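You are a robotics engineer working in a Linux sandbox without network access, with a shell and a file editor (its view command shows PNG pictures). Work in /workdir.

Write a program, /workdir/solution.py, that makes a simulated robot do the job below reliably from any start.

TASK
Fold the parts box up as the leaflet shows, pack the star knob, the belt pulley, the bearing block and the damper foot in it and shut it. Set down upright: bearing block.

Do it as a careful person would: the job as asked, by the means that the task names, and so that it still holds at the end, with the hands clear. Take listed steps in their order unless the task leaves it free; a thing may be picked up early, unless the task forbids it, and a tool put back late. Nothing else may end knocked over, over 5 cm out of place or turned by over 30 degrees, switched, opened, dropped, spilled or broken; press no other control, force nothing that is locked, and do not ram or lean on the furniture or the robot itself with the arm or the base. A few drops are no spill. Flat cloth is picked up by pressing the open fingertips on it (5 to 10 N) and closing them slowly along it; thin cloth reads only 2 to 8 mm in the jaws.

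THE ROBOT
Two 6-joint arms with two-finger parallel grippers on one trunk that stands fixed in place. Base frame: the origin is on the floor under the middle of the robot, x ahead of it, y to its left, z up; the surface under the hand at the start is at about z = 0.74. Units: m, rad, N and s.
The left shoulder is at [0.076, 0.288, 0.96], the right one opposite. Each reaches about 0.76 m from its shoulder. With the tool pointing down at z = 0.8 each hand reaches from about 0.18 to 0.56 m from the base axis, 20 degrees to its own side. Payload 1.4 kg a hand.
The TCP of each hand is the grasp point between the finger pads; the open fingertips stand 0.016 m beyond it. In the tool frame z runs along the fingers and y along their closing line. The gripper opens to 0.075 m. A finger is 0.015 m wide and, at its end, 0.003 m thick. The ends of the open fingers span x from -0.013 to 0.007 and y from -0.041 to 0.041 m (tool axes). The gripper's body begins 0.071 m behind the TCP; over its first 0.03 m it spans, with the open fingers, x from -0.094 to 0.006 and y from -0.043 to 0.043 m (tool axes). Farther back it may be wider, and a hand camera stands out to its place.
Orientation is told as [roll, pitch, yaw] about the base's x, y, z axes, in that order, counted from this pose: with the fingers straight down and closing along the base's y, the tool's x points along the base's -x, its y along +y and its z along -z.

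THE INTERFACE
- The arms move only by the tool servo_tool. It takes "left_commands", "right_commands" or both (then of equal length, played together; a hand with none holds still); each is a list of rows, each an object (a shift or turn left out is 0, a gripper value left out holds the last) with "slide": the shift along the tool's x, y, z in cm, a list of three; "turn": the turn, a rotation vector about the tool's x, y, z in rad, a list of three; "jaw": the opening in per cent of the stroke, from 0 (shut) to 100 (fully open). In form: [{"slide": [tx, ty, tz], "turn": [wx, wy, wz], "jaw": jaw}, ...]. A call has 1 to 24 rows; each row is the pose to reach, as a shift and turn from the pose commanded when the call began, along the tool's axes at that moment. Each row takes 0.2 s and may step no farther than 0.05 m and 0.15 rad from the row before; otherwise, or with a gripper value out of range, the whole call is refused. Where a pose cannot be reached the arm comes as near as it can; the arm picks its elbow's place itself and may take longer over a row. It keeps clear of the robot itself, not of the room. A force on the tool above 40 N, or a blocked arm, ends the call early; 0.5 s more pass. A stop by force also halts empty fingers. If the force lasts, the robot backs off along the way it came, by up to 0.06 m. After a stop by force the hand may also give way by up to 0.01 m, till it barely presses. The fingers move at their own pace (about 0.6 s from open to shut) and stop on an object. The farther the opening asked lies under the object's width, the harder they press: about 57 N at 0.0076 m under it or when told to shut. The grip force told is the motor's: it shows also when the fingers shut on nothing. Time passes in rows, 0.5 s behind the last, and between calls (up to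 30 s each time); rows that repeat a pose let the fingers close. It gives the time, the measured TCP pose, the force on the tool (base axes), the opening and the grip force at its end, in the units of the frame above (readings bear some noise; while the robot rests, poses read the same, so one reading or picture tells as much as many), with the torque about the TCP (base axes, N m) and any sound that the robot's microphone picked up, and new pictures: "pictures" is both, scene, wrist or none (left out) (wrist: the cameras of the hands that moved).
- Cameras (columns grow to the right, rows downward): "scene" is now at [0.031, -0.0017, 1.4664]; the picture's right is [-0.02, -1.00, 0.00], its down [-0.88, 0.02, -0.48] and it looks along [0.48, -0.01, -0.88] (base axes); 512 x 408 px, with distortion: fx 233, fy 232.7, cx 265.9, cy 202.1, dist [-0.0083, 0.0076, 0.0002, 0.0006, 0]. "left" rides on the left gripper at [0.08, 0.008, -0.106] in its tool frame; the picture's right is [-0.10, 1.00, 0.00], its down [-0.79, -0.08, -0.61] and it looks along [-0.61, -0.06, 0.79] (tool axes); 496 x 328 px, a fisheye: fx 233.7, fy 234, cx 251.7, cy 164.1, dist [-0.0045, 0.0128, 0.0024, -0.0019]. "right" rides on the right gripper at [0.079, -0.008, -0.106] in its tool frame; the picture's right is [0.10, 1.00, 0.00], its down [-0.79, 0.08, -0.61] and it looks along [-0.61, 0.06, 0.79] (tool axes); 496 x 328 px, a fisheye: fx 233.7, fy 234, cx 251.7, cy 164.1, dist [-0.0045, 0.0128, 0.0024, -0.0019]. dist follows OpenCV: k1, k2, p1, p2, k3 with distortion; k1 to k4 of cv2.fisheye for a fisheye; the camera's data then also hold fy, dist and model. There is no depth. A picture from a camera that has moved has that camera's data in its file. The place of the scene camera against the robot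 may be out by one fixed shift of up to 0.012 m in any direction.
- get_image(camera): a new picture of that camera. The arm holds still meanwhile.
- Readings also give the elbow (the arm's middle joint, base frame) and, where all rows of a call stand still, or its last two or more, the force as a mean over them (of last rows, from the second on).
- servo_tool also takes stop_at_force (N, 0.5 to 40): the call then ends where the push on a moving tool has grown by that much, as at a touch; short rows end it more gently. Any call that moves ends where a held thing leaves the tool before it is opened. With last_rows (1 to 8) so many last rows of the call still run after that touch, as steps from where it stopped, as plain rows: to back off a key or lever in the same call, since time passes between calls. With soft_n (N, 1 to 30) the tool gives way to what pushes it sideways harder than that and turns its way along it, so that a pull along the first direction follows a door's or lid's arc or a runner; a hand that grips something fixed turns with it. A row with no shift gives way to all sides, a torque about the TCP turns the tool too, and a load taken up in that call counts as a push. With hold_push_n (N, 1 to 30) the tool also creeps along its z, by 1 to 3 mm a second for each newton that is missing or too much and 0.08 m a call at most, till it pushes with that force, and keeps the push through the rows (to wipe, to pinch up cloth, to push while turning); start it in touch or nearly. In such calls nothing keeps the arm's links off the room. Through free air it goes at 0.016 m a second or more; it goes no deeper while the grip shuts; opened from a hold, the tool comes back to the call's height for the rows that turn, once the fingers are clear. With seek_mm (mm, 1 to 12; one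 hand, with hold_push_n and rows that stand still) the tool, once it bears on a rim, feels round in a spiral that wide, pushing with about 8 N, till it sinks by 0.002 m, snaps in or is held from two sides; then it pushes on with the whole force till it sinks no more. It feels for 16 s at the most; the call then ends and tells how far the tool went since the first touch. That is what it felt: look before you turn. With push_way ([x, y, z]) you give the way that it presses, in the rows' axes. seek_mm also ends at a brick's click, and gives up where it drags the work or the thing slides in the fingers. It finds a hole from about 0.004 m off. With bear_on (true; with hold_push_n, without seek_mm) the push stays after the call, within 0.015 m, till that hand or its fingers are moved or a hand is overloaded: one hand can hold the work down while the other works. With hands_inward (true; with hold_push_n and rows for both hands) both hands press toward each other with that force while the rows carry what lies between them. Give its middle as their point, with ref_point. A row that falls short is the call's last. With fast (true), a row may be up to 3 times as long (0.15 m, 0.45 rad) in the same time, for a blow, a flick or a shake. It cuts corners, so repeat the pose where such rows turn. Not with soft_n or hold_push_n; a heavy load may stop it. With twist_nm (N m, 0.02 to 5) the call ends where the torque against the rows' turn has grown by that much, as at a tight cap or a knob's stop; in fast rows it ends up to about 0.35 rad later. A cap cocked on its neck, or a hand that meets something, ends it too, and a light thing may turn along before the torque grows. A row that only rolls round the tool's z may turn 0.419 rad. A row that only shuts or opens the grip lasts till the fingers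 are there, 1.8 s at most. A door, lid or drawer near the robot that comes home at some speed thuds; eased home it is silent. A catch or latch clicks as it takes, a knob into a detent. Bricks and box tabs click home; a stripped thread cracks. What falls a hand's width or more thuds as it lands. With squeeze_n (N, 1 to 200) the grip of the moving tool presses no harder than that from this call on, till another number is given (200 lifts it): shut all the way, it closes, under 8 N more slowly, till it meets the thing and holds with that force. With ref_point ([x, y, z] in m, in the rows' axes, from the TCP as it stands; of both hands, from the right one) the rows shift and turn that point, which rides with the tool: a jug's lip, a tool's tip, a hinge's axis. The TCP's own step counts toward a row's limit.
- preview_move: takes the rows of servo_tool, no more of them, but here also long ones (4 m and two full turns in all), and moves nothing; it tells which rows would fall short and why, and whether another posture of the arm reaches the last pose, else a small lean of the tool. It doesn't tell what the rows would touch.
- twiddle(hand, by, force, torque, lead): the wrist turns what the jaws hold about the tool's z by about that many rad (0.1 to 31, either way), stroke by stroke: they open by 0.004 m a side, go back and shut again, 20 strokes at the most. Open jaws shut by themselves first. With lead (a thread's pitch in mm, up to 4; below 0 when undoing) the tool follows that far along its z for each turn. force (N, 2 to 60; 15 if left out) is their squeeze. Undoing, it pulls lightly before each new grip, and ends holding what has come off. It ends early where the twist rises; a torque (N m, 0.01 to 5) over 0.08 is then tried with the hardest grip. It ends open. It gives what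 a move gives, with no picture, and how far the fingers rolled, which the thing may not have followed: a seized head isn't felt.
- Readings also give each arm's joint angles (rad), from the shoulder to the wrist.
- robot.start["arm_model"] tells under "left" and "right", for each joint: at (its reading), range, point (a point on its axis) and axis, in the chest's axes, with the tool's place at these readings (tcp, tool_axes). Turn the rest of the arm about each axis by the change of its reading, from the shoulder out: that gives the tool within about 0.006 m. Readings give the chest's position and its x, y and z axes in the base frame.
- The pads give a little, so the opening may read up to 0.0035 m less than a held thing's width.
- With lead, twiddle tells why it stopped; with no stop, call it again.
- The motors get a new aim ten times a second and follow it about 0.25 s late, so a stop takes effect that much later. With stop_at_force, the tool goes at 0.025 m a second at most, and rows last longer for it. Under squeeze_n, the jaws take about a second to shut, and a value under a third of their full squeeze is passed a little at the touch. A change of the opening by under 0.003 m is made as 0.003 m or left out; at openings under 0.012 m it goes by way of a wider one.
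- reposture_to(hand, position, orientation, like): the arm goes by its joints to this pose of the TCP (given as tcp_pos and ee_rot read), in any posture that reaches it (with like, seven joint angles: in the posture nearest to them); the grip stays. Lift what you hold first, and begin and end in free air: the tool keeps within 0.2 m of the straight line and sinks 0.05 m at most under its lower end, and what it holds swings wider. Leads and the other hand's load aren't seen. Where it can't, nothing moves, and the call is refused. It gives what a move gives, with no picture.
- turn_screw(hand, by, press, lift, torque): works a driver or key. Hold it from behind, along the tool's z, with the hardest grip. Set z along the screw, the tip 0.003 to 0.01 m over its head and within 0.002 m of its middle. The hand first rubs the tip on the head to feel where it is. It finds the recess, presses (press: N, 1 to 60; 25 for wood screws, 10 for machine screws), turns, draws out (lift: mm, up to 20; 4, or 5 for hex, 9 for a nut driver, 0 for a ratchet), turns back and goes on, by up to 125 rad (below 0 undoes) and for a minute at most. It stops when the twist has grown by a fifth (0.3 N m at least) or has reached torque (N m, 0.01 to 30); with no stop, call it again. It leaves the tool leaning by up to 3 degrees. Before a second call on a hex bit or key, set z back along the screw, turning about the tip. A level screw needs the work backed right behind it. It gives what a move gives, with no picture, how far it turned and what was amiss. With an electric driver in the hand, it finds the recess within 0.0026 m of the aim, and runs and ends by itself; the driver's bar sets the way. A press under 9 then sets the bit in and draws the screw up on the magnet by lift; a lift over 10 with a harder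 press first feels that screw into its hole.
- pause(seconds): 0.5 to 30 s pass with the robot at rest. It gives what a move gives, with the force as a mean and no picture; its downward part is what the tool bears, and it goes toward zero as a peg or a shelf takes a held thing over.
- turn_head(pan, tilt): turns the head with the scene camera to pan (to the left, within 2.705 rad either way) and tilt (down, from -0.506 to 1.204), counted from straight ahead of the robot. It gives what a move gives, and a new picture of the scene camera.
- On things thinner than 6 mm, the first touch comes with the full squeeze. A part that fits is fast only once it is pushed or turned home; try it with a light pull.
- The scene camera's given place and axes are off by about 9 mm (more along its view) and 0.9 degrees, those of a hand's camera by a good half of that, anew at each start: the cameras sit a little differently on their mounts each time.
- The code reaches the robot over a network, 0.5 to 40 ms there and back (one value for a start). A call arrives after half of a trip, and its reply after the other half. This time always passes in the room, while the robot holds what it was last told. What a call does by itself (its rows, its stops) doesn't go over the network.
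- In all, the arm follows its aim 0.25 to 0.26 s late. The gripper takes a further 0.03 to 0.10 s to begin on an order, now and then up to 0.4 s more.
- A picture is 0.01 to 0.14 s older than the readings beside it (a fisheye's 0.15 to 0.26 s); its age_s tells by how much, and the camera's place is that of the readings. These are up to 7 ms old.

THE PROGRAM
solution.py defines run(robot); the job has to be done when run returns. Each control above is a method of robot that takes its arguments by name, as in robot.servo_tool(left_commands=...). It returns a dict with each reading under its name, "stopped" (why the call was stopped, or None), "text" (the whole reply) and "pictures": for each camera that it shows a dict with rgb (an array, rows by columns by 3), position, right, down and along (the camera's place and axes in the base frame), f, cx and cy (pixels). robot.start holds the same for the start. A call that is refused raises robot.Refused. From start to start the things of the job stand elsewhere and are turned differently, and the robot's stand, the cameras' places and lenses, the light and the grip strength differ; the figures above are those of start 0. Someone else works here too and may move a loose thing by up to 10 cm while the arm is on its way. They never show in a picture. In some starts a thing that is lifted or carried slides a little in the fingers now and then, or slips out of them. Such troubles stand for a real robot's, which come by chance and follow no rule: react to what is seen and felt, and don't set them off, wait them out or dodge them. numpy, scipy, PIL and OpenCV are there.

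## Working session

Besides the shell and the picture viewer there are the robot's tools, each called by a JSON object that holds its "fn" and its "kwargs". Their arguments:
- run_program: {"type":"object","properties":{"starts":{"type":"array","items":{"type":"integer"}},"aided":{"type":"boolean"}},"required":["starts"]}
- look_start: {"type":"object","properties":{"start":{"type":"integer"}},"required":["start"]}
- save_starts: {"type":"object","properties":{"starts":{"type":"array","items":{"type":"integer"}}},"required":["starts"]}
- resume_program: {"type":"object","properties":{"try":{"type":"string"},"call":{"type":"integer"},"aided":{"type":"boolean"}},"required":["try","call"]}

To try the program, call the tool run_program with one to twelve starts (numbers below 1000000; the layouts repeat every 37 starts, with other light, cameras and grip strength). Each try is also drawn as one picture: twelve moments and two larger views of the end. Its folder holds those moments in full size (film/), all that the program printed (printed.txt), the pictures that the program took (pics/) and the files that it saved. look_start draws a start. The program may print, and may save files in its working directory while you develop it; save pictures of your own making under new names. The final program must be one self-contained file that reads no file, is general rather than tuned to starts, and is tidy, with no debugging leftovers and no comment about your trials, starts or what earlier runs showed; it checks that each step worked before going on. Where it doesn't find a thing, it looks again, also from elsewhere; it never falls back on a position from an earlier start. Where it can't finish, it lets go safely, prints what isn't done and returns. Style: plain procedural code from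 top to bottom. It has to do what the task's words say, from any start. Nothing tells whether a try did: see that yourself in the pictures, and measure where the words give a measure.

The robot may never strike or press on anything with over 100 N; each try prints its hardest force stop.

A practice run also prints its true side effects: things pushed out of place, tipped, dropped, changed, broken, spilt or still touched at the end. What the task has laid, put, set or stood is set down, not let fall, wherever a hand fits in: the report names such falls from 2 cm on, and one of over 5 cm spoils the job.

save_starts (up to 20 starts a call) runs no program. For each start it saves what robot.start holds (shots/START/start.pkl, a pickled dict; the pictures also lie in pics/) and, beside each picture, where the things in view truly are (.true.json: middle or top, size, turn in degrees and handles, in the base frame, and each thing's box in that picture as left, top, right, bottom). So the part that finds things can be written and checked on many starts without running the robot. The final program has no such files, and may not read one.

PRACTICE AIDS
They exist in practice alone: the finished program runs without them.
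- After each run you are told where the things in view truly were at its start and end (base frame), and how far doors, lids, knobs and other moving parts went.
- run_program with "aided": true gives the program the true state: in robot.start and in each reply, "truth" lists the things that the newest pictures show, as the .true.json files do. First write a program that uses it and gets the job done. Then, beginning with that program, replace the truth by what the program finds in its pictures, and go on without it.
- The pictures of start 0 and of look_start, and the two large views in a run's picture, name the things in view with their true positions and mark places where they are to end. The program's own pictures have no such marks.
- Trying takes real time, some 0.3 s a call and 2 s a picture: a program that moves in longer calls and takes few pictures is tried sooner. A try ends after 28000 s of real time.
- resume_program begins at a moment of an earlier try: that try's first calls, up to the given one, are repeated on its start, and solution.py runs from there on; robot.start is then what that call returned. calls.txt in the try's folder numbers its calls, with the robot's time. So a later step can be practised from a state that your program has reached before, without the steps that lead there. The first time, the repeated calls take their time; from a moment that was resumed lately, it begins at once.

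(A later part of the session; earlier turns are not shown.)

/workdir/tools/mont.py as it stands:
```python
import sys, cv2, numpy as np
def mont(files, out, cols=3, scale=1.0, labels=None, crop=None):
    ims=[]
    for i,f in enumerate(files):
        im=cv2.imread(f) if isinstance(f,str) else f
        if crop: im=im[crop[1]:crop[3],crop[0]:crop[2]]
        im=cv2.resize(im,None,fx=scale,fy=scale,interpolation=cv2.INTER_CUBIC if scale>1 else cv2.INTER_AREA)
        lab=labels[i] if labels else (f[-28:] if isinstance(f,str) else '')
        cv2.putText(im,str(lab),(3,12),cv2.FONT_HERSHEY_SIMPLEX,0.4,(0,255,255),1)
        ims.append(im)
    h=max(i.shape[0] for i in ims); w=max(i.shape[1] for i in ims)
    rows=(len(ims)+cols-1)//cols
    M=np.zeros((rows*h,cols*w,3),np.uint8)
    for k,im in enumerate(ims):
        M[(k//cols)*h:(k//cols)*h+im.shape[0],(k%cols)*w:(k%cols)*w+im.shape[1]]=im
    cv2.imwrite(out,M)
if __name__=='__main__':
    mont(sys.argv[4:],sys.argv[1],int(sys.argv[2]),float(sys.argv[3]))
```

View /workdir/v/a.png

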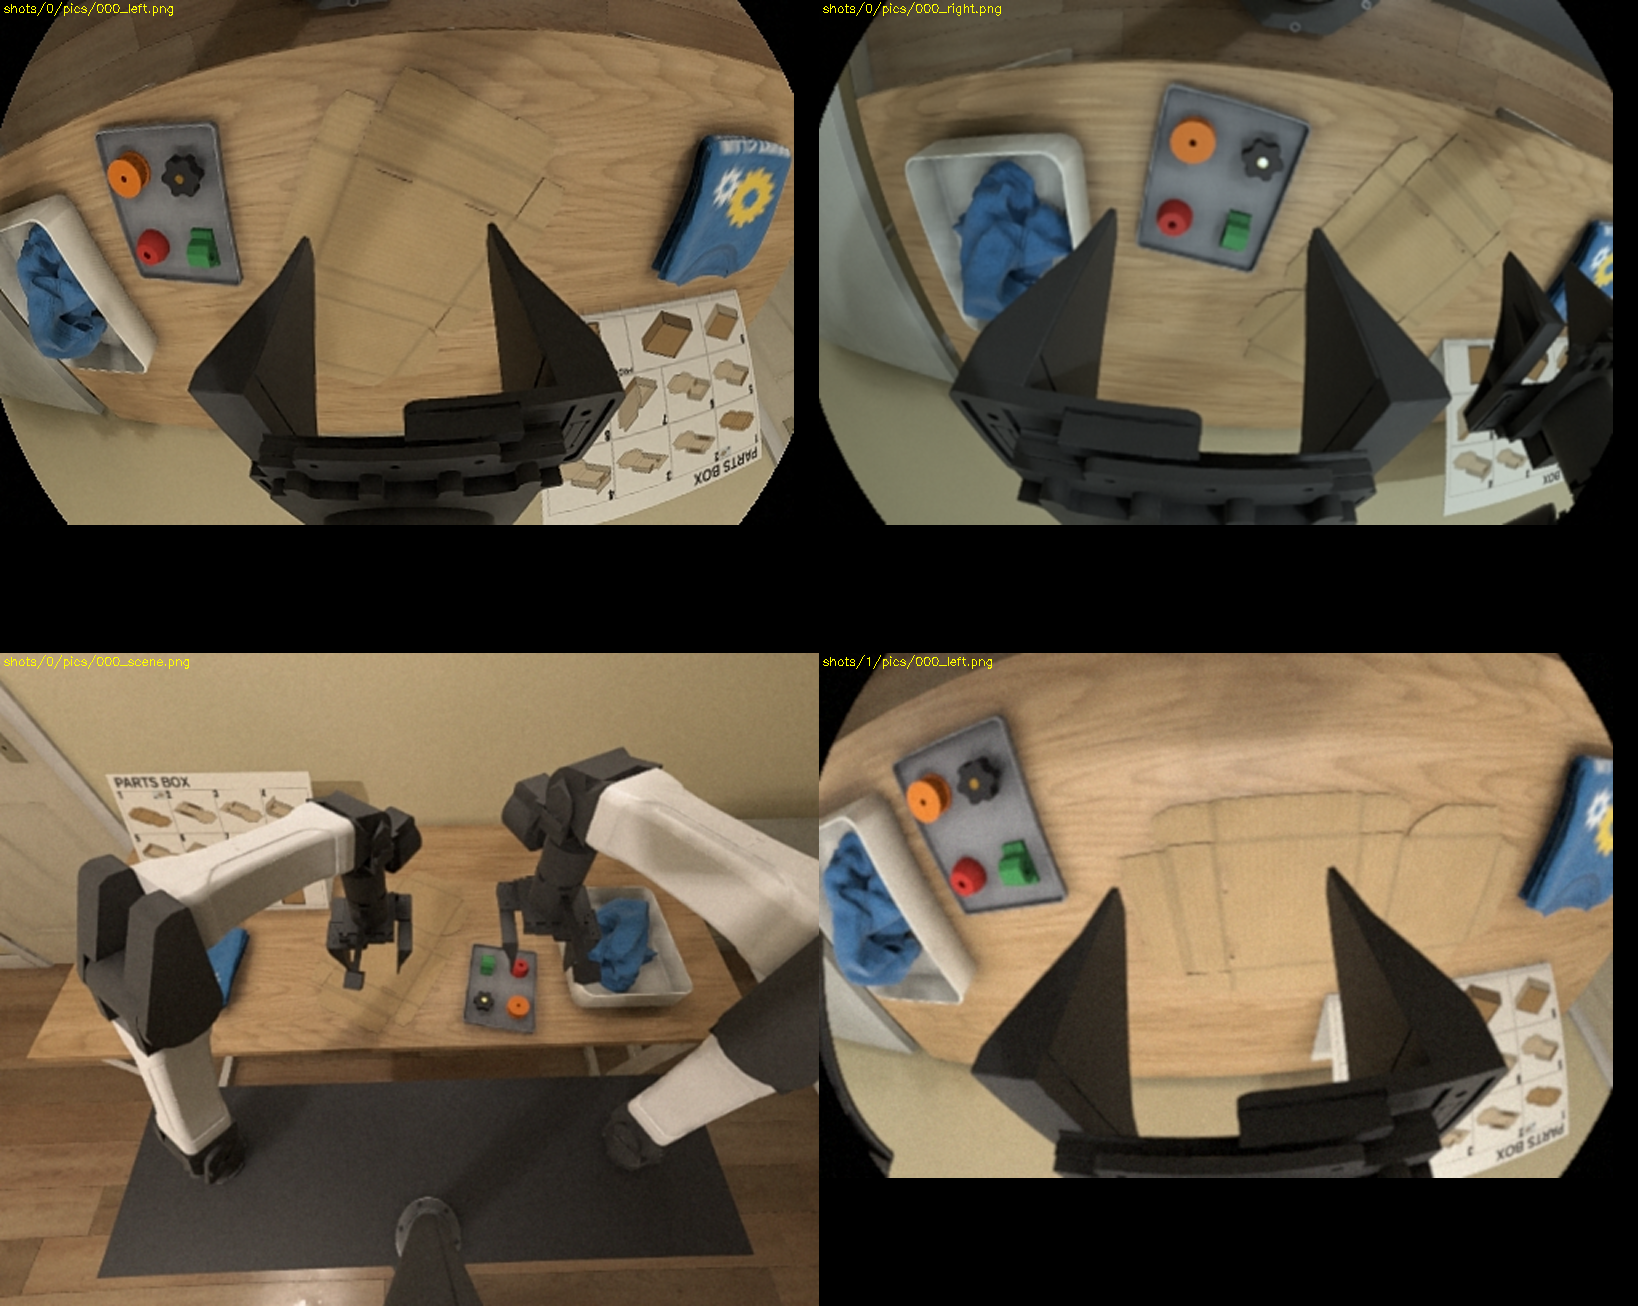

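```bash
cd /workdir; cat > tools/truth.py <<'EOF'
import json
def truth(s):
    T={}
    for c in ['scene','left','right']:
        for t in json.load(open(f'/workdir/shots/{s}/pics/000_{c}.true.json'))['things']:
            T[t['name']]=t
    return T
EOF
python3 - <<'EOF'
import sys; sys.path.insert(0,'/workdir/tools')
from truth import *
names=set()
for s in range(37):
    T=truth(s); names|=set(T)
    b=T['parts box']; o=T.get('order tray',{})
    print(s,b['centre'],b['size'],b['yaw'],'tray',o.get('centre'),o.get('yaw'),[n for n in T if not n.startswith('parts box') and n not in('order tray','star knob', 'belt pulley', 'bearing block', 'damper foot')], len(T))
print(names)
for s in (1,2,3,4):
  print(s)
  for n,t in truth(s).items(): print({k:v for k,v in t.items() if k!='box'})
EOF
python3 tools/mont.py v/a.png 5 0.75 $(for i in $(seq 0 19); do echo shots/$i/pics/000_scene.png; done)
```

```text
0 [0.47, 0.082, 0.741] [0.173, 0.143, 0.003] -119.0 tray [0.392, -0.176, 0.747] -101.0 [] 16
1 [0.495, 0.146, 0.741] [0.173, 0.143, 0.003] 1.0 tray [0.359, -0.162, 0.747] -88.0 ['blue t-shirt'] 16
2 [0.272, 0.135, 0.741] [0.173, 0.143, 0.003] -120.0 tray [0.263, -0.116, 0.747] -103.0 [] 16
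3 [0.294, 0.037, 0.741] [0.173, 0.143, 0.003] -89.0 tray [0.38, -0.188, 0.747] 103.0 [] 16
4 [0.31, 0.089, 0.741] [0.173, 0.143, 0.003] -96.0 tray None None [] 16
5 [0.302, 0.289, 0.741] [0.173, 0.143, 0.003] -108.0 tray None None ['blue t-shirt', 'shirt basket'] 16
6 [0.48, 0.197, 0.741] [0.173, 0.143, 0.003] -96.0 tray None None [] 16
7 [0.404, 0.179, 0.741] [0.173, 0.143, 0.003] -92.0 tray [0.356, -0.096, 0.747] -74.0 [] 16
8 [0.399, 0.154, 0.741] [0.173, 0.143, 0.003] -111.0 tray [0.369, -0.087, 0.747] -101.0 [] 16
9 [0.455, 0.271, 0.741] [0.173, 0.143, 0.003] -22.0 tray None None ['blue t-shirt', 'shirt basket'] 16
10 [0.412, 0.248, 0.741] [0.173, 0.143, 0.003] 26.0 tray [0.441, -0.014, 0.747] 98.0 ['blue t-shirt', 'shirt basket'] 16
11 [0.45, 0.212, 0.741] [0.173, 0.143, 0.003] -106.0 tray None None ['blue t-shirt', 'shirt basket'] 16
12 [0.401, 0.052, 0.741] [0.173, 0.143, 0.003] -96.0 tray None None [] 16
13 [0.42, 0.145, 0.741] [0.173, 0.143, 0.003] -125.0 tray [0.388, -0.152, 0.747] 175.0 ['blue t-shirt', 'shirt basket'] 16
14 [0.453, 0.13, 0.741] [0.173, 0.143, 0.003] 33.0 tray [0.373, -0.137, 0.747] -95.0 [] 16
15 [0.46, 0.16, 0.741] [0.173, 0.143, 0.003] -116.0 tray [0.408, -0.096, 0.747] 82.0 [] 16
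16 [0.382, 0.118, 0.741] [0.173, 0.143, 0.003] -110.0 tray [0.26, -0.141, 0.747] 65.0 ['blue t-shirt', 'shirt basket'] 16
17 [0.307, 0.092, 0.741] [0.173, 0.143, 0.003] -118.0 tray [0.354, -0.201, 0.747] -98.0 [] 16
18 [0.4, 0.189, 0.741] [0.173, 0.143, 0.003] -98.0 tray [0.39, -0.044, 0.747] -93.0 ['blue t-shirt', 'shirt basket'] 16
19 [0.413, 0.128, 0.741] [0.173, 0.143, 0.003] -105.0 tray [0.46, -0.149, 0.747] -79.0 [] 16
20 [0.499, 0.235, 0.741] [0.173, 0.143, 0.003] -88.0 tray None None ['blue t-shirt', 'shirt basket'] 16
21 [0.425, 0.156, 0.741] [0.173, 0.143, 0.003] -101.0 tray None None ['blue t-shirt', 'shirt basket'] 16
22 [0.263, 0.244, 0.741] [0.173, 0.143, 0.003] -93.0 tray [0.279, -0.021, 0.747] -92.0 [] 16
23 [0.45, 0.038, 0.741] [0.173, 0.143, 0.003] -91.0 tray [0.476, -0.202, 0.747] -82.0 ['blue t-shirt', 'shirt basket'] 16
24 [0.471, 0.147, 0.741] [0.173, 0.143, 0.003] -125.0 tray None None ['blue t-shirt', 'shirt basket'] 16
25 [0.3, 0.133, 0.741] [0.173, 0.143, 0.003] -104.0 tray [0.352, -0.135, 0.747] -96.0 [] 16
26 [0.417, 0.265, 0.741] [0.173, 0.143, 0.003] -94.0 tray None None ['blue t-shirt', 'shirt basket'] 16
27 [0.356, 0.091, 0.741] [0.173, 0.143, 0.003] -85.0 tray [0.398, -0.223, 0.747] 90.0 [] 16
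28 [0.473, 0.194, 0.741] [0.173, 0.143, 0.003] -80.0 tray [0.442, -0.047, 0.747] -85.0 [] 16
29 [0.39, 0.199, 0.741] [0.173, 0.143, 0.003] -111.0 tray [0.333, -0.041, 0.747] -99.0 ['blue t-shirt', 'shirt basket'] 16
30 [0.445, 0.286, 0.741] [0.173, 0.143, 0.003] -89.0 tray None None ['blue t-shirt', 'shirt basket'] 16
31 [0.378, 0.031, 0.741] [0.173, 0.143, 0.003] -76.0 tray [0.352, -0.197, 0.747] -76.0 ['blue t-shirt', 'shirt basket'] 16
32 [0.428, 0.115, 0.741] [0.173, 0.143, 0.003] -88.0 tray [0.328, -0.147, 0.747] -109.0 [] 16
33 [0.462, 0.176, 0.741] [0.173, 0.143, 0.003] -115.0 tray [0.534, -0.116, 0.747] -94.0 [] 16
34 [0.36, 0.185, 0.741] [0.173, 0.143, 0.003] -105.0 tray [0.316, -0.123, 0.747] 83.0 ['blue t-shirt', 'shirt basket'] 16
35 [0.421, 0.138, 0.741] [0.173, 0.143, 0.003] 5.0 tray None None [] 16
36 [0.451, 0.141, 0.741] [0.173, 0.143, 0.003] -108.0 tray [0.391, -0.149, 0.747] -81.0 ['blue t-shirt', 'shirt basket'] 16
{'order tray', 'parts box right side', 'parts box left lid wing', 'damper foot', 'parts box left front ear', 'parts box right front ear', 'parts box wall top', 'parts box', 'blue t-shirt', 'parts box right back ear', 'shirt basket', 'bearing block', 'parts box left side', 'parts box back wall', 'parts box lid flap', 'belt pulley', 'parts box inner wall', 'star knob', 'parts box lid', 'parts box left back ear', 'parts box inside', 'parts box right lid wing', 'parts box front wall'}
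1
{'name': 'parts box', 'centre': [0.495, 0.146, 0.741], 'size': [0.173, 0.143, 0.003], 'yaw': 1.0, 'tilt': 0, 'foot_top_z': [0.74, 0.743]}
{'name': 'star knob', 'centre': [0.307, -0.128, 0.756], 'size': [0.044, 0.04, 0.024], 'yaw': -88.0, 'tilt': 0, 'foot_top_z': [0.744, 0.768]}
{'name': 'parts box inside', 'top': [0.495, 0.147, 0.743], 'size': [0.146, 0.106], 'yaw': 1.0}
{'name': 'belt pulley', 'centre': [0.31, -0.2, 0.755], 'size': [0.044, 0.044, 0.022], 'yaw': -88.0, 'tilt': 0, 'foot_top_z': [0.744, 0.766]}
{'name': 'bearing block', 'centre': [0.405, -0.124, 0.758], 'size': [0.05, 0.026, 0.028], 'yaw': 2.0, 'tilt': 0, 'foot_top_z': [0.744, 0.772]}
{'name': 'damper foot', 'centre': [0.408, -0.196, 0.756], 'size': [0.042, 0.042, 0.024], 'yaw': -88.0, 'tilt': 0, 'foot_top_z': [0.744, 0.768]}
{'name': 'parts box left front ear', 'centre': [0.389, 0.049, 0.741], 'handles': [[0.398, 0.028, 0.741]], 'moves': 'turns', 'axis': [-1.0, -0.02, 0.0], 'pivot': [0.388, 0.076, 0.741], 'now': -0.0, 'shut_open': [90.0, 0.0]}
{'name': 'parts box left side', 'centre': [0.387, 0.144, 0.741], 'moves': 'turns', 'axis': [-0.02, 1.0, 0.0], 'pivot': [0.409, 0.144, 0.741], 'now': 0.0, 'shut_open': [90.0, 0.0]}
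{'name': 'order tray', 'centre': [0.359, -0.162, 0.747], 'size': [0.15, 0.2, 0.014], 'yaw': -88.0, 'tilt': 0, 'foot_top_z': [0.74, 0.754]}
{'name': 'parts box left back ear', 'centre': [0.386, 0.237, 0.741], 'handles': [[0.394, 0.255, 0.741]], 'moves': 'turns', 'axis': [1.0, 0.02, 0.0], 'pivot': [0.386, 0.212, 0.741], 'now': 0.0, 'shut_open': [90.0, 0.0]}
{'name': 'parts box front wall', 'centre': [0.497, 0.052, 0.741], 'moves': 'turns', 'axis': [-1.0, -0.02, 0.0], 'pivot': [0.496, 0.074, 0.741], 'now': -0.0, 'shut_open': [90.0, 0.0]}
{'name': 'parts box wall top', 'centre': [0.497, 0.028, 0.741], 'moves': 'turns', 'axis': [-1.0, -0.02, 0.0], 'pivot': [0.497, 0.031, 0.741], 'now': -0.0, 'shut_open': [90.0, 0.0]}
{'name': 'parts box inner wall', 'centre': [0.498, 0.003, 0.741], 'handles': [[0.498, -0.01, 0.741]], 'moves': 'turns', 'axis': [-1.0, -0.02, 0.0], 'pivot': [0.497, 0.024, 0.741], 'now': 0.0, 'shut_open': [90.0, 0.0]}
{'name': 'parts box back wall', 'centre': [0.494, 0.239, 0.741], 'moves': 'turns', 'axis': [1.0, 0.02, 0.0], 'pivot': [0.494, 0.217, 0.741], 'now': -0.0, 'shut_open': [90.0, 0.0]}
{'name': 'parts box left lid wing', 'centre': [0.394, 0.328, 0.741], 'handles': [[0.383, 0.338, 0.741]], 'moves': 'turns', 'axis': [-0.02, 1.0, 0.0], 'pivot': [0.411, 0.326, 0.741], 'now': 0.0, 'shut_open': [90.0, 0.0]}
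{'name': 'blue t-shirt', 'centre': [0.438, -0.399, 0.777], 'corners': [[0.317, -0.38, 0.745], [0.409, -0.489, 0.762], [0.547, -0.418, 0.781], [0.424, -0.291, 0.758]], 'top_z': 0.846, 'own_corners': [[0.414, -0.428, 0.745], [0.425, -0.369, 0.745], [0.408, -0.31, 0.745], [0.484, -0.445, 0.745]], 'lies_open': 0.19, 'neck': [0.452, -0.372, 0.804]}
2
{'name': 'parts box', 'centre': [0.272, 0.135, 0.741], 'size': [0.173, 0.143, 0.003], 'yaw': -120.0, 'tilt': 0, 'foot_top_z': [0.74, 0.743]}
{'name': 'star knob', 'centre': [0.222, -0.07, 0.756], 'size': [0.044, 0.04, 0.024], 'yaw': -103.0, 'tilt': 0, 'foot_top_z': [0.744, 0.768]}
{'name': 'parts box inside', 'top': [0.274, 0.134, 0.743], 'size': [0.146, 0.106], 'yaw': -120.0}
{'name': 'belt pulley', 'centre': [0.206, -0.14, 0.755], 'size': [0.044, 0.044, 0.022], 'yaw': -103.0, 'tilt': 0, 'foot_top_z': [0.744, 0.766]}
{'name': 'bearing block', 'centre': [0.318, -0.092, 0.758], 'size': [0.05, 0.026, 0.028], 'yaw': -13.0, 'tilt': 0, 'foot_top_z': [0.744, 0.772]}
{'name': 'damper foot', 'centre': [0.302, -0.162, 0.756], 'size': [0.042, 0.042, 0.024], 'yaw': -103.0, 'tilt': 0, 'foot_top_z': [0.744, 0.768]}
{'name': 'parts box left back ear', 'centre': [0.407, 0.181, 0.741], 'handles': [[0.418, 0.165, 0.741]], 'moves': 'turns', 'axis': [-0.51, -0.86, 0.0], 'pivot': [0.386, 0.194, 0.741], 'now': 0.0, 'shut_open': [90.0, 0.0]}
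{'name': 'parts box left side', 'centre': [0.327, 0.228, 0.741], 'moves': 'turns', 'axis': [0.86, -0.51, 0.0], 'pivot': [0.316, 0.21, 0.741], 'now': 0.0, 'shut_open': [90.0, 0.0]}
{'name': 'parts box back wall', 'centre': [0.353, 0.088, 0.741], 'moves': 'turns', 'axis': [-0.51, -0.86, 0.0], 'pivot': [0.334, 0.099, 0.741], 'now': -0.0, 'shut_open': [90.0, 0.0]}
{'name': 'order tray', 'centre': [0.263, -0.116, 0.747], 'size': [0.15, 0.2, 0.014], 'yaw': -103.0, 'tilt': 0, 'foot_top_z': [0.74, 0.754]}
{'name': 'parts box right lid wing', 'centre': [0.381, -0.043, 0.741], 'handles': [[0.384, -0.057, 0.741]], 'moves': 'turns', 'axis': [-0.86, 0.51, 0.0], 'pivot': [0.387, -0.027, 0.741], 'now': 0.0, 'shut_open': [90.0, 0.0]}
{'name': 'parts box left lid wing', 'centre': [0.481, 0.127, 0.741], 'handles': [[0.494, 0.131, 0.741]], 'moves': 'turns', 'axis': [0.86, -0.51, 0.0], 'pivot': [0.47, 0.114, 0.741], 'now': 0.0, 'shut_open': [90.0, 0.0]}
{'name': 'parts box lid', 'centre': [0.428, 0.043, 0.741], 'moves': 'turns', 'axis': [-0.51, -0.86, 0.0], 'pivot': [0.371, 0.077, 0.741], 'now': 0.0, 'shut_open': [90.0, 0.0]}
{'name': 'parts box left front ear', 'centre': [0.245, 0.276, 0.741], 'handles': [[0.222, 0.279, 0.741]], 'moves': 'turns', 'axis': [0.51, 0.86, 0.0], 'pivot': [0.268, 0.263, 0.741], 'now': -0.0, 'shut_open': [90.0, 0.0]}
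{'name': 'parts box front wall', 'centre': [0.192, 0.182, 0.741], 'moves': 'turns', 'axis': [0.51, 0.86, 0.0], 'pivot': [0.21, 0.171, 0.741], 'now': -0.0, 'shut_open': [90.0, 0.0]}
{'name': 'parts box right back ear', 'centre': [0.297, -0.005, 0.741], 'handles': [[0.315, -0.01, 0.741]], 'moves': 'turns', 'axis': [-0.51, -0.86, 0.0], 'pivot': [0.276, 0.007, 0.741], 'now': 0.0, 'shut_open': [90.0, 0.0]}
3
{'name': 'parts box', 'centre': [0.294, 0.037, 0.741], 'size': [0.173, 0.143, 0.003], 'yaw': -89.0, 'tilt': 0, 'foot_top_z': [0.74, 0.743]}
{'name': 'star knob', 'centre': [0.437, -0.212, 0.756], 'size': [0.044, 0.04, 0.024], 'yaw': 103.0, 'tilt': 0, 'foot_top_z': [0.744, 0.768]}
{'name': 'parts box inside', 'top': [0.296, 0.037, 0.743], 'size': [0.146, 0.106], 'yaw': -89.0}
{'name': 'belt pulley', 'centre': [0.421, -0.142, 0.755], 'size': [0.044, 0.044, 0.022], 'yaw': 103.0, 'tilt': 0, 'foot_top_z': [0.744, 0.766]}
{'name': 'bearing block', 'centre': [0.342, -0.235, 0.758], 'size': [0.05, 0.026, 0.028], 'yaw': -167.0, 'tilt': 0, 'foot_top_z': [0.744, 0.772]}
{'name': 'damper foot', 'centre': [0.325, -0.164, 0.756], 'size': [0.042, 0.042, 0.024], 'yaw': 103.0, 'tilt': 0, 'foot_top_z': [0.744, 0.768]}
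{'name': 'parts box front wall', 'centre': [0.201, 0.035, 0.741], 'moves': 'turns', 'axis': [-0.02, 1.0, 0.0], 'pivot': [0.222, 0.035, 0.741], 'now': -0.0, 'shut_open': [90.0, 0.0]}
{'name': 'parts box wall top', 'centre': [0.176, 0.035, 0.741], 'moves': 'turns', 'axis': [-0.02, 1.0, 0.0], 'pivot': [0.179, 0.035, 0.741], 'now': -0.0, 'shut_open': [90.0, 0.0]}
{'name': 'parts box right side', 'centre': [0.296, -0.072, 0.741], 'moves': 'turns', 'axis': [-1.0, -0.02, 0.0], 'pivot': [0.295, -0.05, 0.741], 'now': 0.0, 'shut_open': [90.0, 0.0]}
{'name': 'parts box right front ear', 'centre': [0.201, -0.073, 0.741], 'handles': [[0.18, -0.069, 0.741]], 'moves': 'turns', 'axis': [-0.02, 1.0, 0.0], 'pivot': [0.228, -0.073, 0.741], 'now': -0.0, 'shut_open': [90.0, 0.0]}
{'name': 'parts box inner wall', 'centre': [0.151, 0.034, 0.741], 'handles': [[0.138, 0.034, 0.741]], 'moves': 'turns', 'axis': [-0.02, 1.0, 0.0], 'pivot': [0.173, 0.034, 0.741], 'now': -0.0, 'shut_open': [90.0, 0.0]}
{'name': 'parts box back wall', 'centre': [0.387, 0.038, 0.741], 'moves': 'turns', 'axis': [0.02, -1.0, 0.0], 'pivot': [0.366, 0.038, 0.741], 'now': -0.0, 'shut_open': [90.0, 0.0]}
{'name': 'order tray', 'centre': [0.38, -0.188, 0.747], 'size': [0.15, 0.2, 0.014], 'yaw': 103.0, 'tilt': 0, 'foot_top_z': [0.74, 0.754]}
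{'name': 'parts box left side', 'centre': [0.292, 0.145, 0.741], 'moves': 'turns', 'axis': [1.0, 0.02, 0.0], 'pivot': [0.292, 0.123, 0.741], 'now': 0.0, 'shut_open': [90.0, 0.0]}
{'name': 'parts box left front ear', 'centre': [0.197, 0.143, 0.741], 'handles': [[0.176, 0.134, 0.741]], 'moves': 'turns', 'axis': [-0.02, 1.0, 0.0], 'pivot': [0.224, 0.144, 0.741], 'now': -0.0, 'shut_open': [90.0, 0.0]}
{'name': 'parts box right back ear', 'centre': [0.388, -0.07, 0.741], 'handles': [[0.406, -0.065, 0.741]], 'moves': 'turns', 'axis': [0.02, -1.0, 0.0], 'pivot': [0.364, -0.071, 0.741], 'now': 0.0, 'shut_open': [90.0, 0.0]}
4
{'name': 'parts box', 'centre': [0.31, 0.089, 0.741], 'size': [0.173, 0.143, 0.003], 'yaw': -96.0, 'tilt': 0, 'foot_top_z': [0.74, 0.743]}
{'name': 'star knob', 'centre': [0.239, -0.101, 0.756], 'size': [0.044, 0.04, 0.024], 'yaw': -91.0, 'tilt': 0, 'foot_top_z': [0.744, 0.768]}
{'name': 'parts box inside', 'top': [0.312, 0.088, 0.743], 'size': [0.146, 0.106], 'yaw': -96.0}
{'name': 'belt pulley', 'centre': [0.238, -0.173, 0.755], 'size': [0.044, 0.044, 0.022], 'yaw': -91.0, 'tilt': 0, 'foot_top_z': [0.744, 0.766]}
{'name': 'bearing block', 'centre': [0.337, -0.102, 0.758], 'size': [0.05, 0.026, 0.028], 'yaw': -1.0, 'tilt': 0, 'foot_top_z': [0.744, 0.772]}
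{'name': 'damper foot', 'centre': [0.336, -0.174, 0.756], 'size': [0.042, 0.042, 0.024], 'yaw': -91.0, 'tilt': 0, 'foot_top_z': [0.744, 0.768]}
{'name': 'parts box back wall', 'centre': [0.403, 0.078, 0.741], 'moves': 'turns', 'axis': [-0.11, -0.99, 0.0], 'pivot': [0.382, 0.081, 0.741], 'now': -0.0, 'shut_open': [90.0, 0.0]}
{'name': 'parts box left side', 'centre': [0.322, 0.196, 0.741], 'moves': 'turns', 'axis': [0.99, -0.11, 0.0], 'pivot': [0.32, 0.175, 0.741], 'now': 0.0, 'shut_open': [90.0, 0.0]}
{'name': 'parts box front wall', 'centre': [0.218, 0.099, 0.741], 'moves': 'turns', 'axis': [0.11, 0.99, 0.0], 'pivot': [0.239, 0.096, 0.741], 'now': -0.0, 'shut_open': [90.0, 0.0]}
{'name': 'parts box right side', 'centre': [0.299, -0.019, 0.741], 'moves': 'turns', 'axis': [-0.99, 0.11, 0.0], 'pivot': [0.301, 0.003, 0.741], 'now': 0.0, 'shut_open': [90.0, 0.0]}
{'name': 'parts box left back ear', 'centre': [0.414, 0.186, 0.741], 'handles': [[0.431, 0.175, 0.741]], 'moves': 'turns', 'axis': [-0.11, -0.99, 0.0], 'pivot': [0.39, 0.189, 0.741], 'now': 0.0, 'shut_open': [90.0, 0.0]}
{'name': 'parts box wall top', 'centre': [0.193, 0.102, 0.741], 'moves': 'turns', 'axis': [0.11, 0.99, 0.0], 'pivot': [0.196, 0.101, 0.741], 'now': -0.0, 'shut_open': [90.0, 0.0]}
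{'name': 'parts box right back ear', 'centre': [0.391, -0.029, 0.741], 'handles': [[0.409, -0.027, 0.741]], 'moves': 'turns', 'axis': [-0.11, -0.99, 0.0], 'pivot': [0.366, -0.027, 0.741], 'now': 0.0, 'shut_open': [90.0, 0.0]}
{'name': 'parts box left front ear', 'centre': [0.227, 0.206, 0.741], 'handles': [[0.206, 0.2, 0.741]], 'moves': 'turns', 'axis': [0.11, 0.99, 0.0], 'pivot': [0.254, 0.204, 0.741], 'now': -0.0, 'shut_open': [90.0, 0.0]}
{'name': 'parts box inner wall', 'centre': [0.169, 0.104, 0.741], 'handles': [[0.156, 0.106, 0.741]], 'moves': 'turns', 'axis': [0.11, 0.99, 0.0], 'pivot': [0.19, 0.102, 0.741], 'now': -0.0, 'shut_open': [90.0, 0.0]}
{'name': 'parts box right front ear', 'centre': [0.204, -0.008, 0.741], 'handles': [[0.184, -0.002, 0.741]], 'moves': 'turns', 'axis': [0.11, 0.99, 0.0], 'pivot': [0.231, -0.012, 0.741], 'now': -0.0, 'shut_open': [90.0, 0.0]}
```

View /workdir/v/a.png

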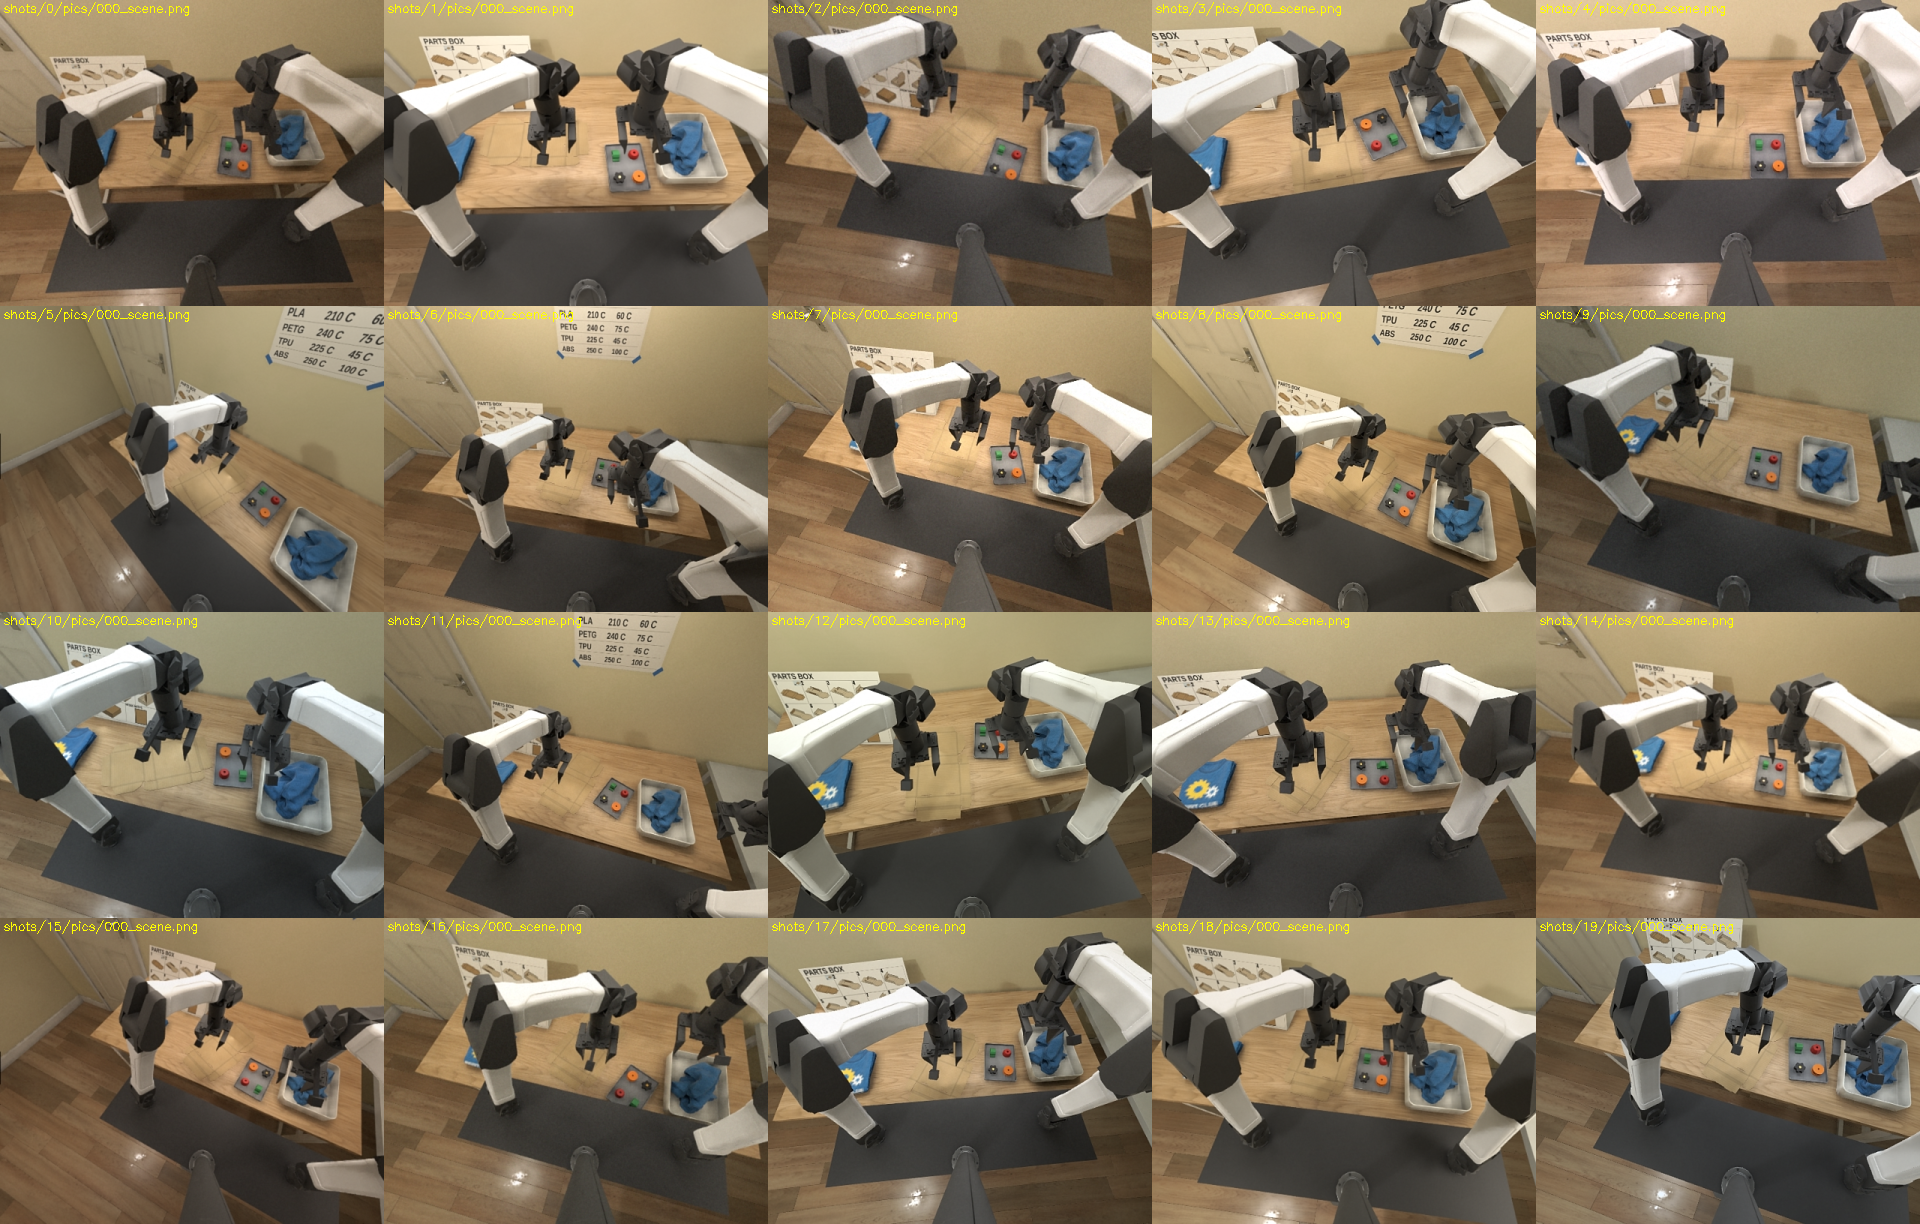

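```bash
cd /workdir; cat > solution.py <<'EOF'
import numpy as np, json
from scipy.spatial.transform import Rotation as Rot
R0=np.diag([-1.,1,-1])
def rot(rpy): return Rot.from_euler('xyz',rpy).as_matrix()@R0
def rpy(R): return Rot.from_matrix(R@R0).as_euler('xyz')
def run(robot):
    print(dir(robot))
    print(json.dumps(robot.start.get('truth'))[:300])
    r=robot.reposture_to(hand='left',position=[0.25,0.42,0.98],orientation=[0,0,0])
    print(r['text']); print({k:v for k,v in r.items() if k not in('text','pictures','truth')})
    r=robot.reposture_to(hand='right',position=[0.2,-0.42,0.98],orientation=[0,0,0])
    r=robot.turn_head(pan=0.3,tilt=0.9)
    print(r['text'])
    for p,o in [([0.5,0.33,0.92],[0,-0.5,0]),([0.56,0.30,0.92],[0,-0.5,0]),([0.56,0.38,0.92],[0,-0.5,0]),([0.56,0.38,0.86],[0,-0.5,0]),([0.56,0.30,0.86],[0,-0.5,0]),([0.5,0.33,0.92],[0,-0.3,0]),([0.5,0.1,0.9],[0,0.3,-0.5]),([0.6,0.05,0.88],[0,0.3,-0.5]),([0.42,0.12,0.86],[0,0.3,-0.5])]:
        try:
            r=robot.reposture_to(hand='left',position=p,orientation=o)
            print(p,o,r['left_tcp_pos'],r['left_ee_rot'],r['left_wrist_force'],r['clock'])
            r=robot.get_image(camera='left')
        except robot.Refused as e: print('refused',e)
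    print(r['text'])
    r=robot.servo_tool(left_commands=[{'slide':[0,0,-2]},{'slide':[0,0,-4]}],pictures='both')
    print(r['text']); print({k:v for k,v in r.items() if k not in('text','pictures','truth')})
    r=robot.preview_move(left_commands=[{'slide':[-50,0,-2]},{'slide':[0,0,-4]}])
    print(r)
EOF
```

```text
(no output)
```

{"fn": "run_program", "kwargs": {"starts": [0], "aided": true}}

```text
start 0: the program ran to its end; ended at 10 s after 20 calls; force stops 0; side effects: none; picture: runs/004_start0/film.png
truly, at the start (base frame, m): parts box middle [0.47, 0.082, 0.741], turned -119.0 degrees; star knob middle [0.35, -0.131, 0.756], turned -101.0 degrees; parts box inside top [0.471, 0.082, 0.743], turned -119.0 degrees; belt pulley middle [0.336, -0.201, 0.755], turned -101.0 degrees; bearing block middle [0.446, -0.15, 0.758], turned -11.0 degrees; damper foot middle [0.432, -0.22, 0.756], turned -101.0 degrees; parts box right front ear middle [0.334, 0.035, 0.741], turned to -0.0 degrees (shut 90.0, open 0.0); parts box wall top middle [0.367, 0.14, 0.741], turned to -0.0 degrees (shut 90.0, open 0.0); parts box inner wall middle [0.346, 0.153, 0.741], turned to 0.0 degrees (shut 90.0, open 0.0); parts box front wall middle [0.389, 0.128, 0.741], turned to -0.0 degrees (shut 90.0, open 0.0); parts box right side middle [0.417, -0.012, 0.741], turned to 0.0 degrees (shut 90.0, open 0.0); parts box left front ear middle [0.44, 0.223, 0.741], turned to -0.0 degrees (shut 90.0, open 0.0); order tray middle [0.392, -0.176, 0.747], turned -101.0 degrees; parts box right back ear middle [0.498, -0.057, 0.741], turned to 0.0 degrees (shut 90.0, open 0.0); parts box left side middle [0.523, 0.177, 0.741], turned to 0.0 degrees (shut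 90.0, open 0.0); parts box back wall middle [0.551, 0.037, 0.741], turned to -0.0 degrees (shut 90.0, open 0.0)
truly, at the end (base frame, m): parts box middle [0.47, 0.082, 0.741], turned -119.0 degrees; star knob middle [0.35, -0.131, 0.756], turned -101.0 degrees; parts box inside top [0.471, 0.082, 0.743], turned -119.0 degrees; belt pulley middle [0.336, -0.201, 0.755], turned -101.0 degrees; bearing block middle [0.446, -0.15, 0.758], turned -11.0 degrees; damper foot middle [0.432, -0.22, 0.756], turned -101.0 degrees; parts box left front ear middle [0.44, 0.223, 0.741], turned to -0.0 degrees (shut 90.0, open 0.0); folded blue t-shirt middle [0.455, 0.495, 0.771], turned -89.0 degrees; parts box left side middle [0.523, 0.177, 0.741], turned to 0.0 degrees (shut 90.0, open 0.0); folded blue t-shirt middle [0.465, 0.499, 0.75], turned -91.0 degrees; box leaflet middle [0.722, 0.435, 0.873], turned -90.0 degrees; parts box wall top middle [0.367, 0.14, 0.741], turned to -0.0 degrees (shut 90.0, open 0.0); parts box front wall middle [0.389, 0.128, 0.741], turned to -0.0 degrees (shut 90.0, open 0.0); parts box inner wall middle [0.346, 0.153, 0.741], turned to 0.0 degrees (shut 90.0, open 0.0); parts box left back ear middle [0.604, 0.131, 0.741], turned to 0.0 degrees (shut 90.0, open 0.0); blue t-shirt middle [0.488, -0.449, 0.777], its own corners (two of the hem, then the upper outer ends) [[0.464, -0.478, 0.745], [0.475, -0.419, 0.745], [0.458, -0.36, 0.745], [0.534, -0.495, 0.745]], the middle of its top edge [0.502, -0.422, 0.804], 19% lying open
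truly, parts that move: parts box right front ear turns from 90 (shut) to 0 (open) degrees: -0 at the start, -0 to -0 on the way, -0 at the end; parts box wall top turns from 90 (shut) to 0 (open) degrees: -0 at the start, -0 to -0 on the way, -0 at the end; parts box inner wall turns from 90 (shut) to 0 (open) degrees: 0 at the start, 0 to 0 on the way, 0 at the end; parts box front wall turns from 90 (shut) to 0 (open) degrees: -0 at the start, -0 to -0 on the way, -0 at the end; parts box right side turns from 90 (shut) to 0 (open) degrees: 0 at the start, 0 to 0 on the way, 0 at the end; parts box left front ear turns from 90 (shut) to 0 (open) degrees: -0 at the start, -0 to -0 on the way, -0 at the end; parts box right back ear turns from 90 (shut) to 0 (open) degrees: 0 at the start, 0 to 0 on the way, 0 at the end; parts box left side turns from 90 (shut) to 0 (open) degrees: 0 at the start, 0 to 0 on the way, 0 at the end
0.743], 'size': [0.146, 0.106], 'yaw': -119.0}, {'name': 'belt pulley', 'centre': [0.336, -0.201, 0.755], 'size': [0.044, 0.044, 0.022], 'yaw': -101.0, 'tilt': 0, 'foot_top_z': [0.744, 0.766]}, {'name': 'bearing block', 'centre': [0.446, -0.15, 0.758], 'size': [0.05, 0.026, 0.028], 'yaw': -11.0, 'tilt': 0, 'foot_top_z': [0.744, 0.772]}, {'name': 'damper foot', 'centre': [0.432, -0.22, 0.756], 'size': [0.042, 0.042, 0.024], 'yaw': -101.0, 'tilt': 0, 'foot_top_z': [0.744, 0.768]}, {'name': 'parts box left front ear', 'centre': [0.44, 0.223, 0.741], 'handles': [[0.417, 0.226, 0.741]], 'moves': 'turns', 'axis': [0.49, 0.87, 0.0], 'pivot': [0.464, 0.211, 0.741], 'now': -0.0, 'shut_open': [90.0, 0.0]}, {'name': 'folded blue t-shirt', 'centre': [0.455, 0.495, 0.771], 'size': [0.189, 0.229, 0.021], 'yaw': -89.0, 'tilt': 0, 'foot_top_z': [0.761, 0.782]},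 {'name': 'parts box left side', 'centre': [0.523, 0.177, 0.741], 'moves': 'turns', 'axis': [0.87, -0.49, 0.0], 'pivot': [0.512, 0.158, 0.741], 'now': 0.0, 'shut_open': [90.0, 0.0]}, {'name': 'folded blue t-shirt', 'centre': [0.465, 0.499, 0.75], 'size': [0.189, 0.229, 0.021], 'yaw': -91.0, 'tilt': 0, 'foot_top_z': [0.738, 0.762]}, {'name': 'box leaflet', 'centre': [0.722, 0.435, 0.873], 'size': [0.42, 0.193, 0.265], 'yaw': -90.0, 'tilt': 0, 'foot_top_z': [0.74, 1.005]}, {'name': 'parts box wall top', 'centre': [0.367, 0.14, 0.741], 'moves': 'turns', 'axis': [0.49, 0.87, 0.0], 'pivot': [0.37, 0.139, 0.741], 'now': -0.0, 'shut_open': [90.0, 0.0]}, {'name': 'parts box front wall', 'centre': [0.389, 0.128, 0.741], 'moves': 'turns', 'axis': [0.49, 0.87, 0.0], 'pivot': [0.408, 0.118, 0.741], 'now': -0.0, 'shut_open': [90.0, 0.0]}, {'name': 'parts box inner wall', 'centre': [0.346, 0.153, 0.741], 'handles': [[0.334, 0.159, 0.741]], 'moves': 'turns', 'axis': [0.49, 0.87, 0.0], 'pivot': [0.364, 0.142, 0.741], 'now': 0.0, 'shut_open': [90.0, 0.0]}, {'name': 'parts box left back ear', 'centre': [0.604, 0.131, 0.741], 'handles': [[0.615, 0.115, 0.741]], 'moves': 'turns', 'axis': [-0.49, -0.87, 0.0], 'pivot': [0.583, 0.144, 0.741], 'now': 0.0, 'shut_open': [90.0, 0.0]}, {'name': 'blue t-shirt', 'centre': [0.488, -0.449, 0.777], 'corners': [[0.367, -0.43, 0.745], [0.459, -0.539, 0.762], [0.597, -0.468, 0.781], [0.474, -0.341, 0.758]], 'top_z': 0.846, 'own_corners': [[0.464, -0.478, 0.745], [0.475, -0.419, 0.745], [0.458, -0.36, 0.745], [0.534, -0.495, 0.745]], 'lies_open': 0.19, 'neck': [0.502, -0.422, 0.804]}], 'pictures': {}}
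```

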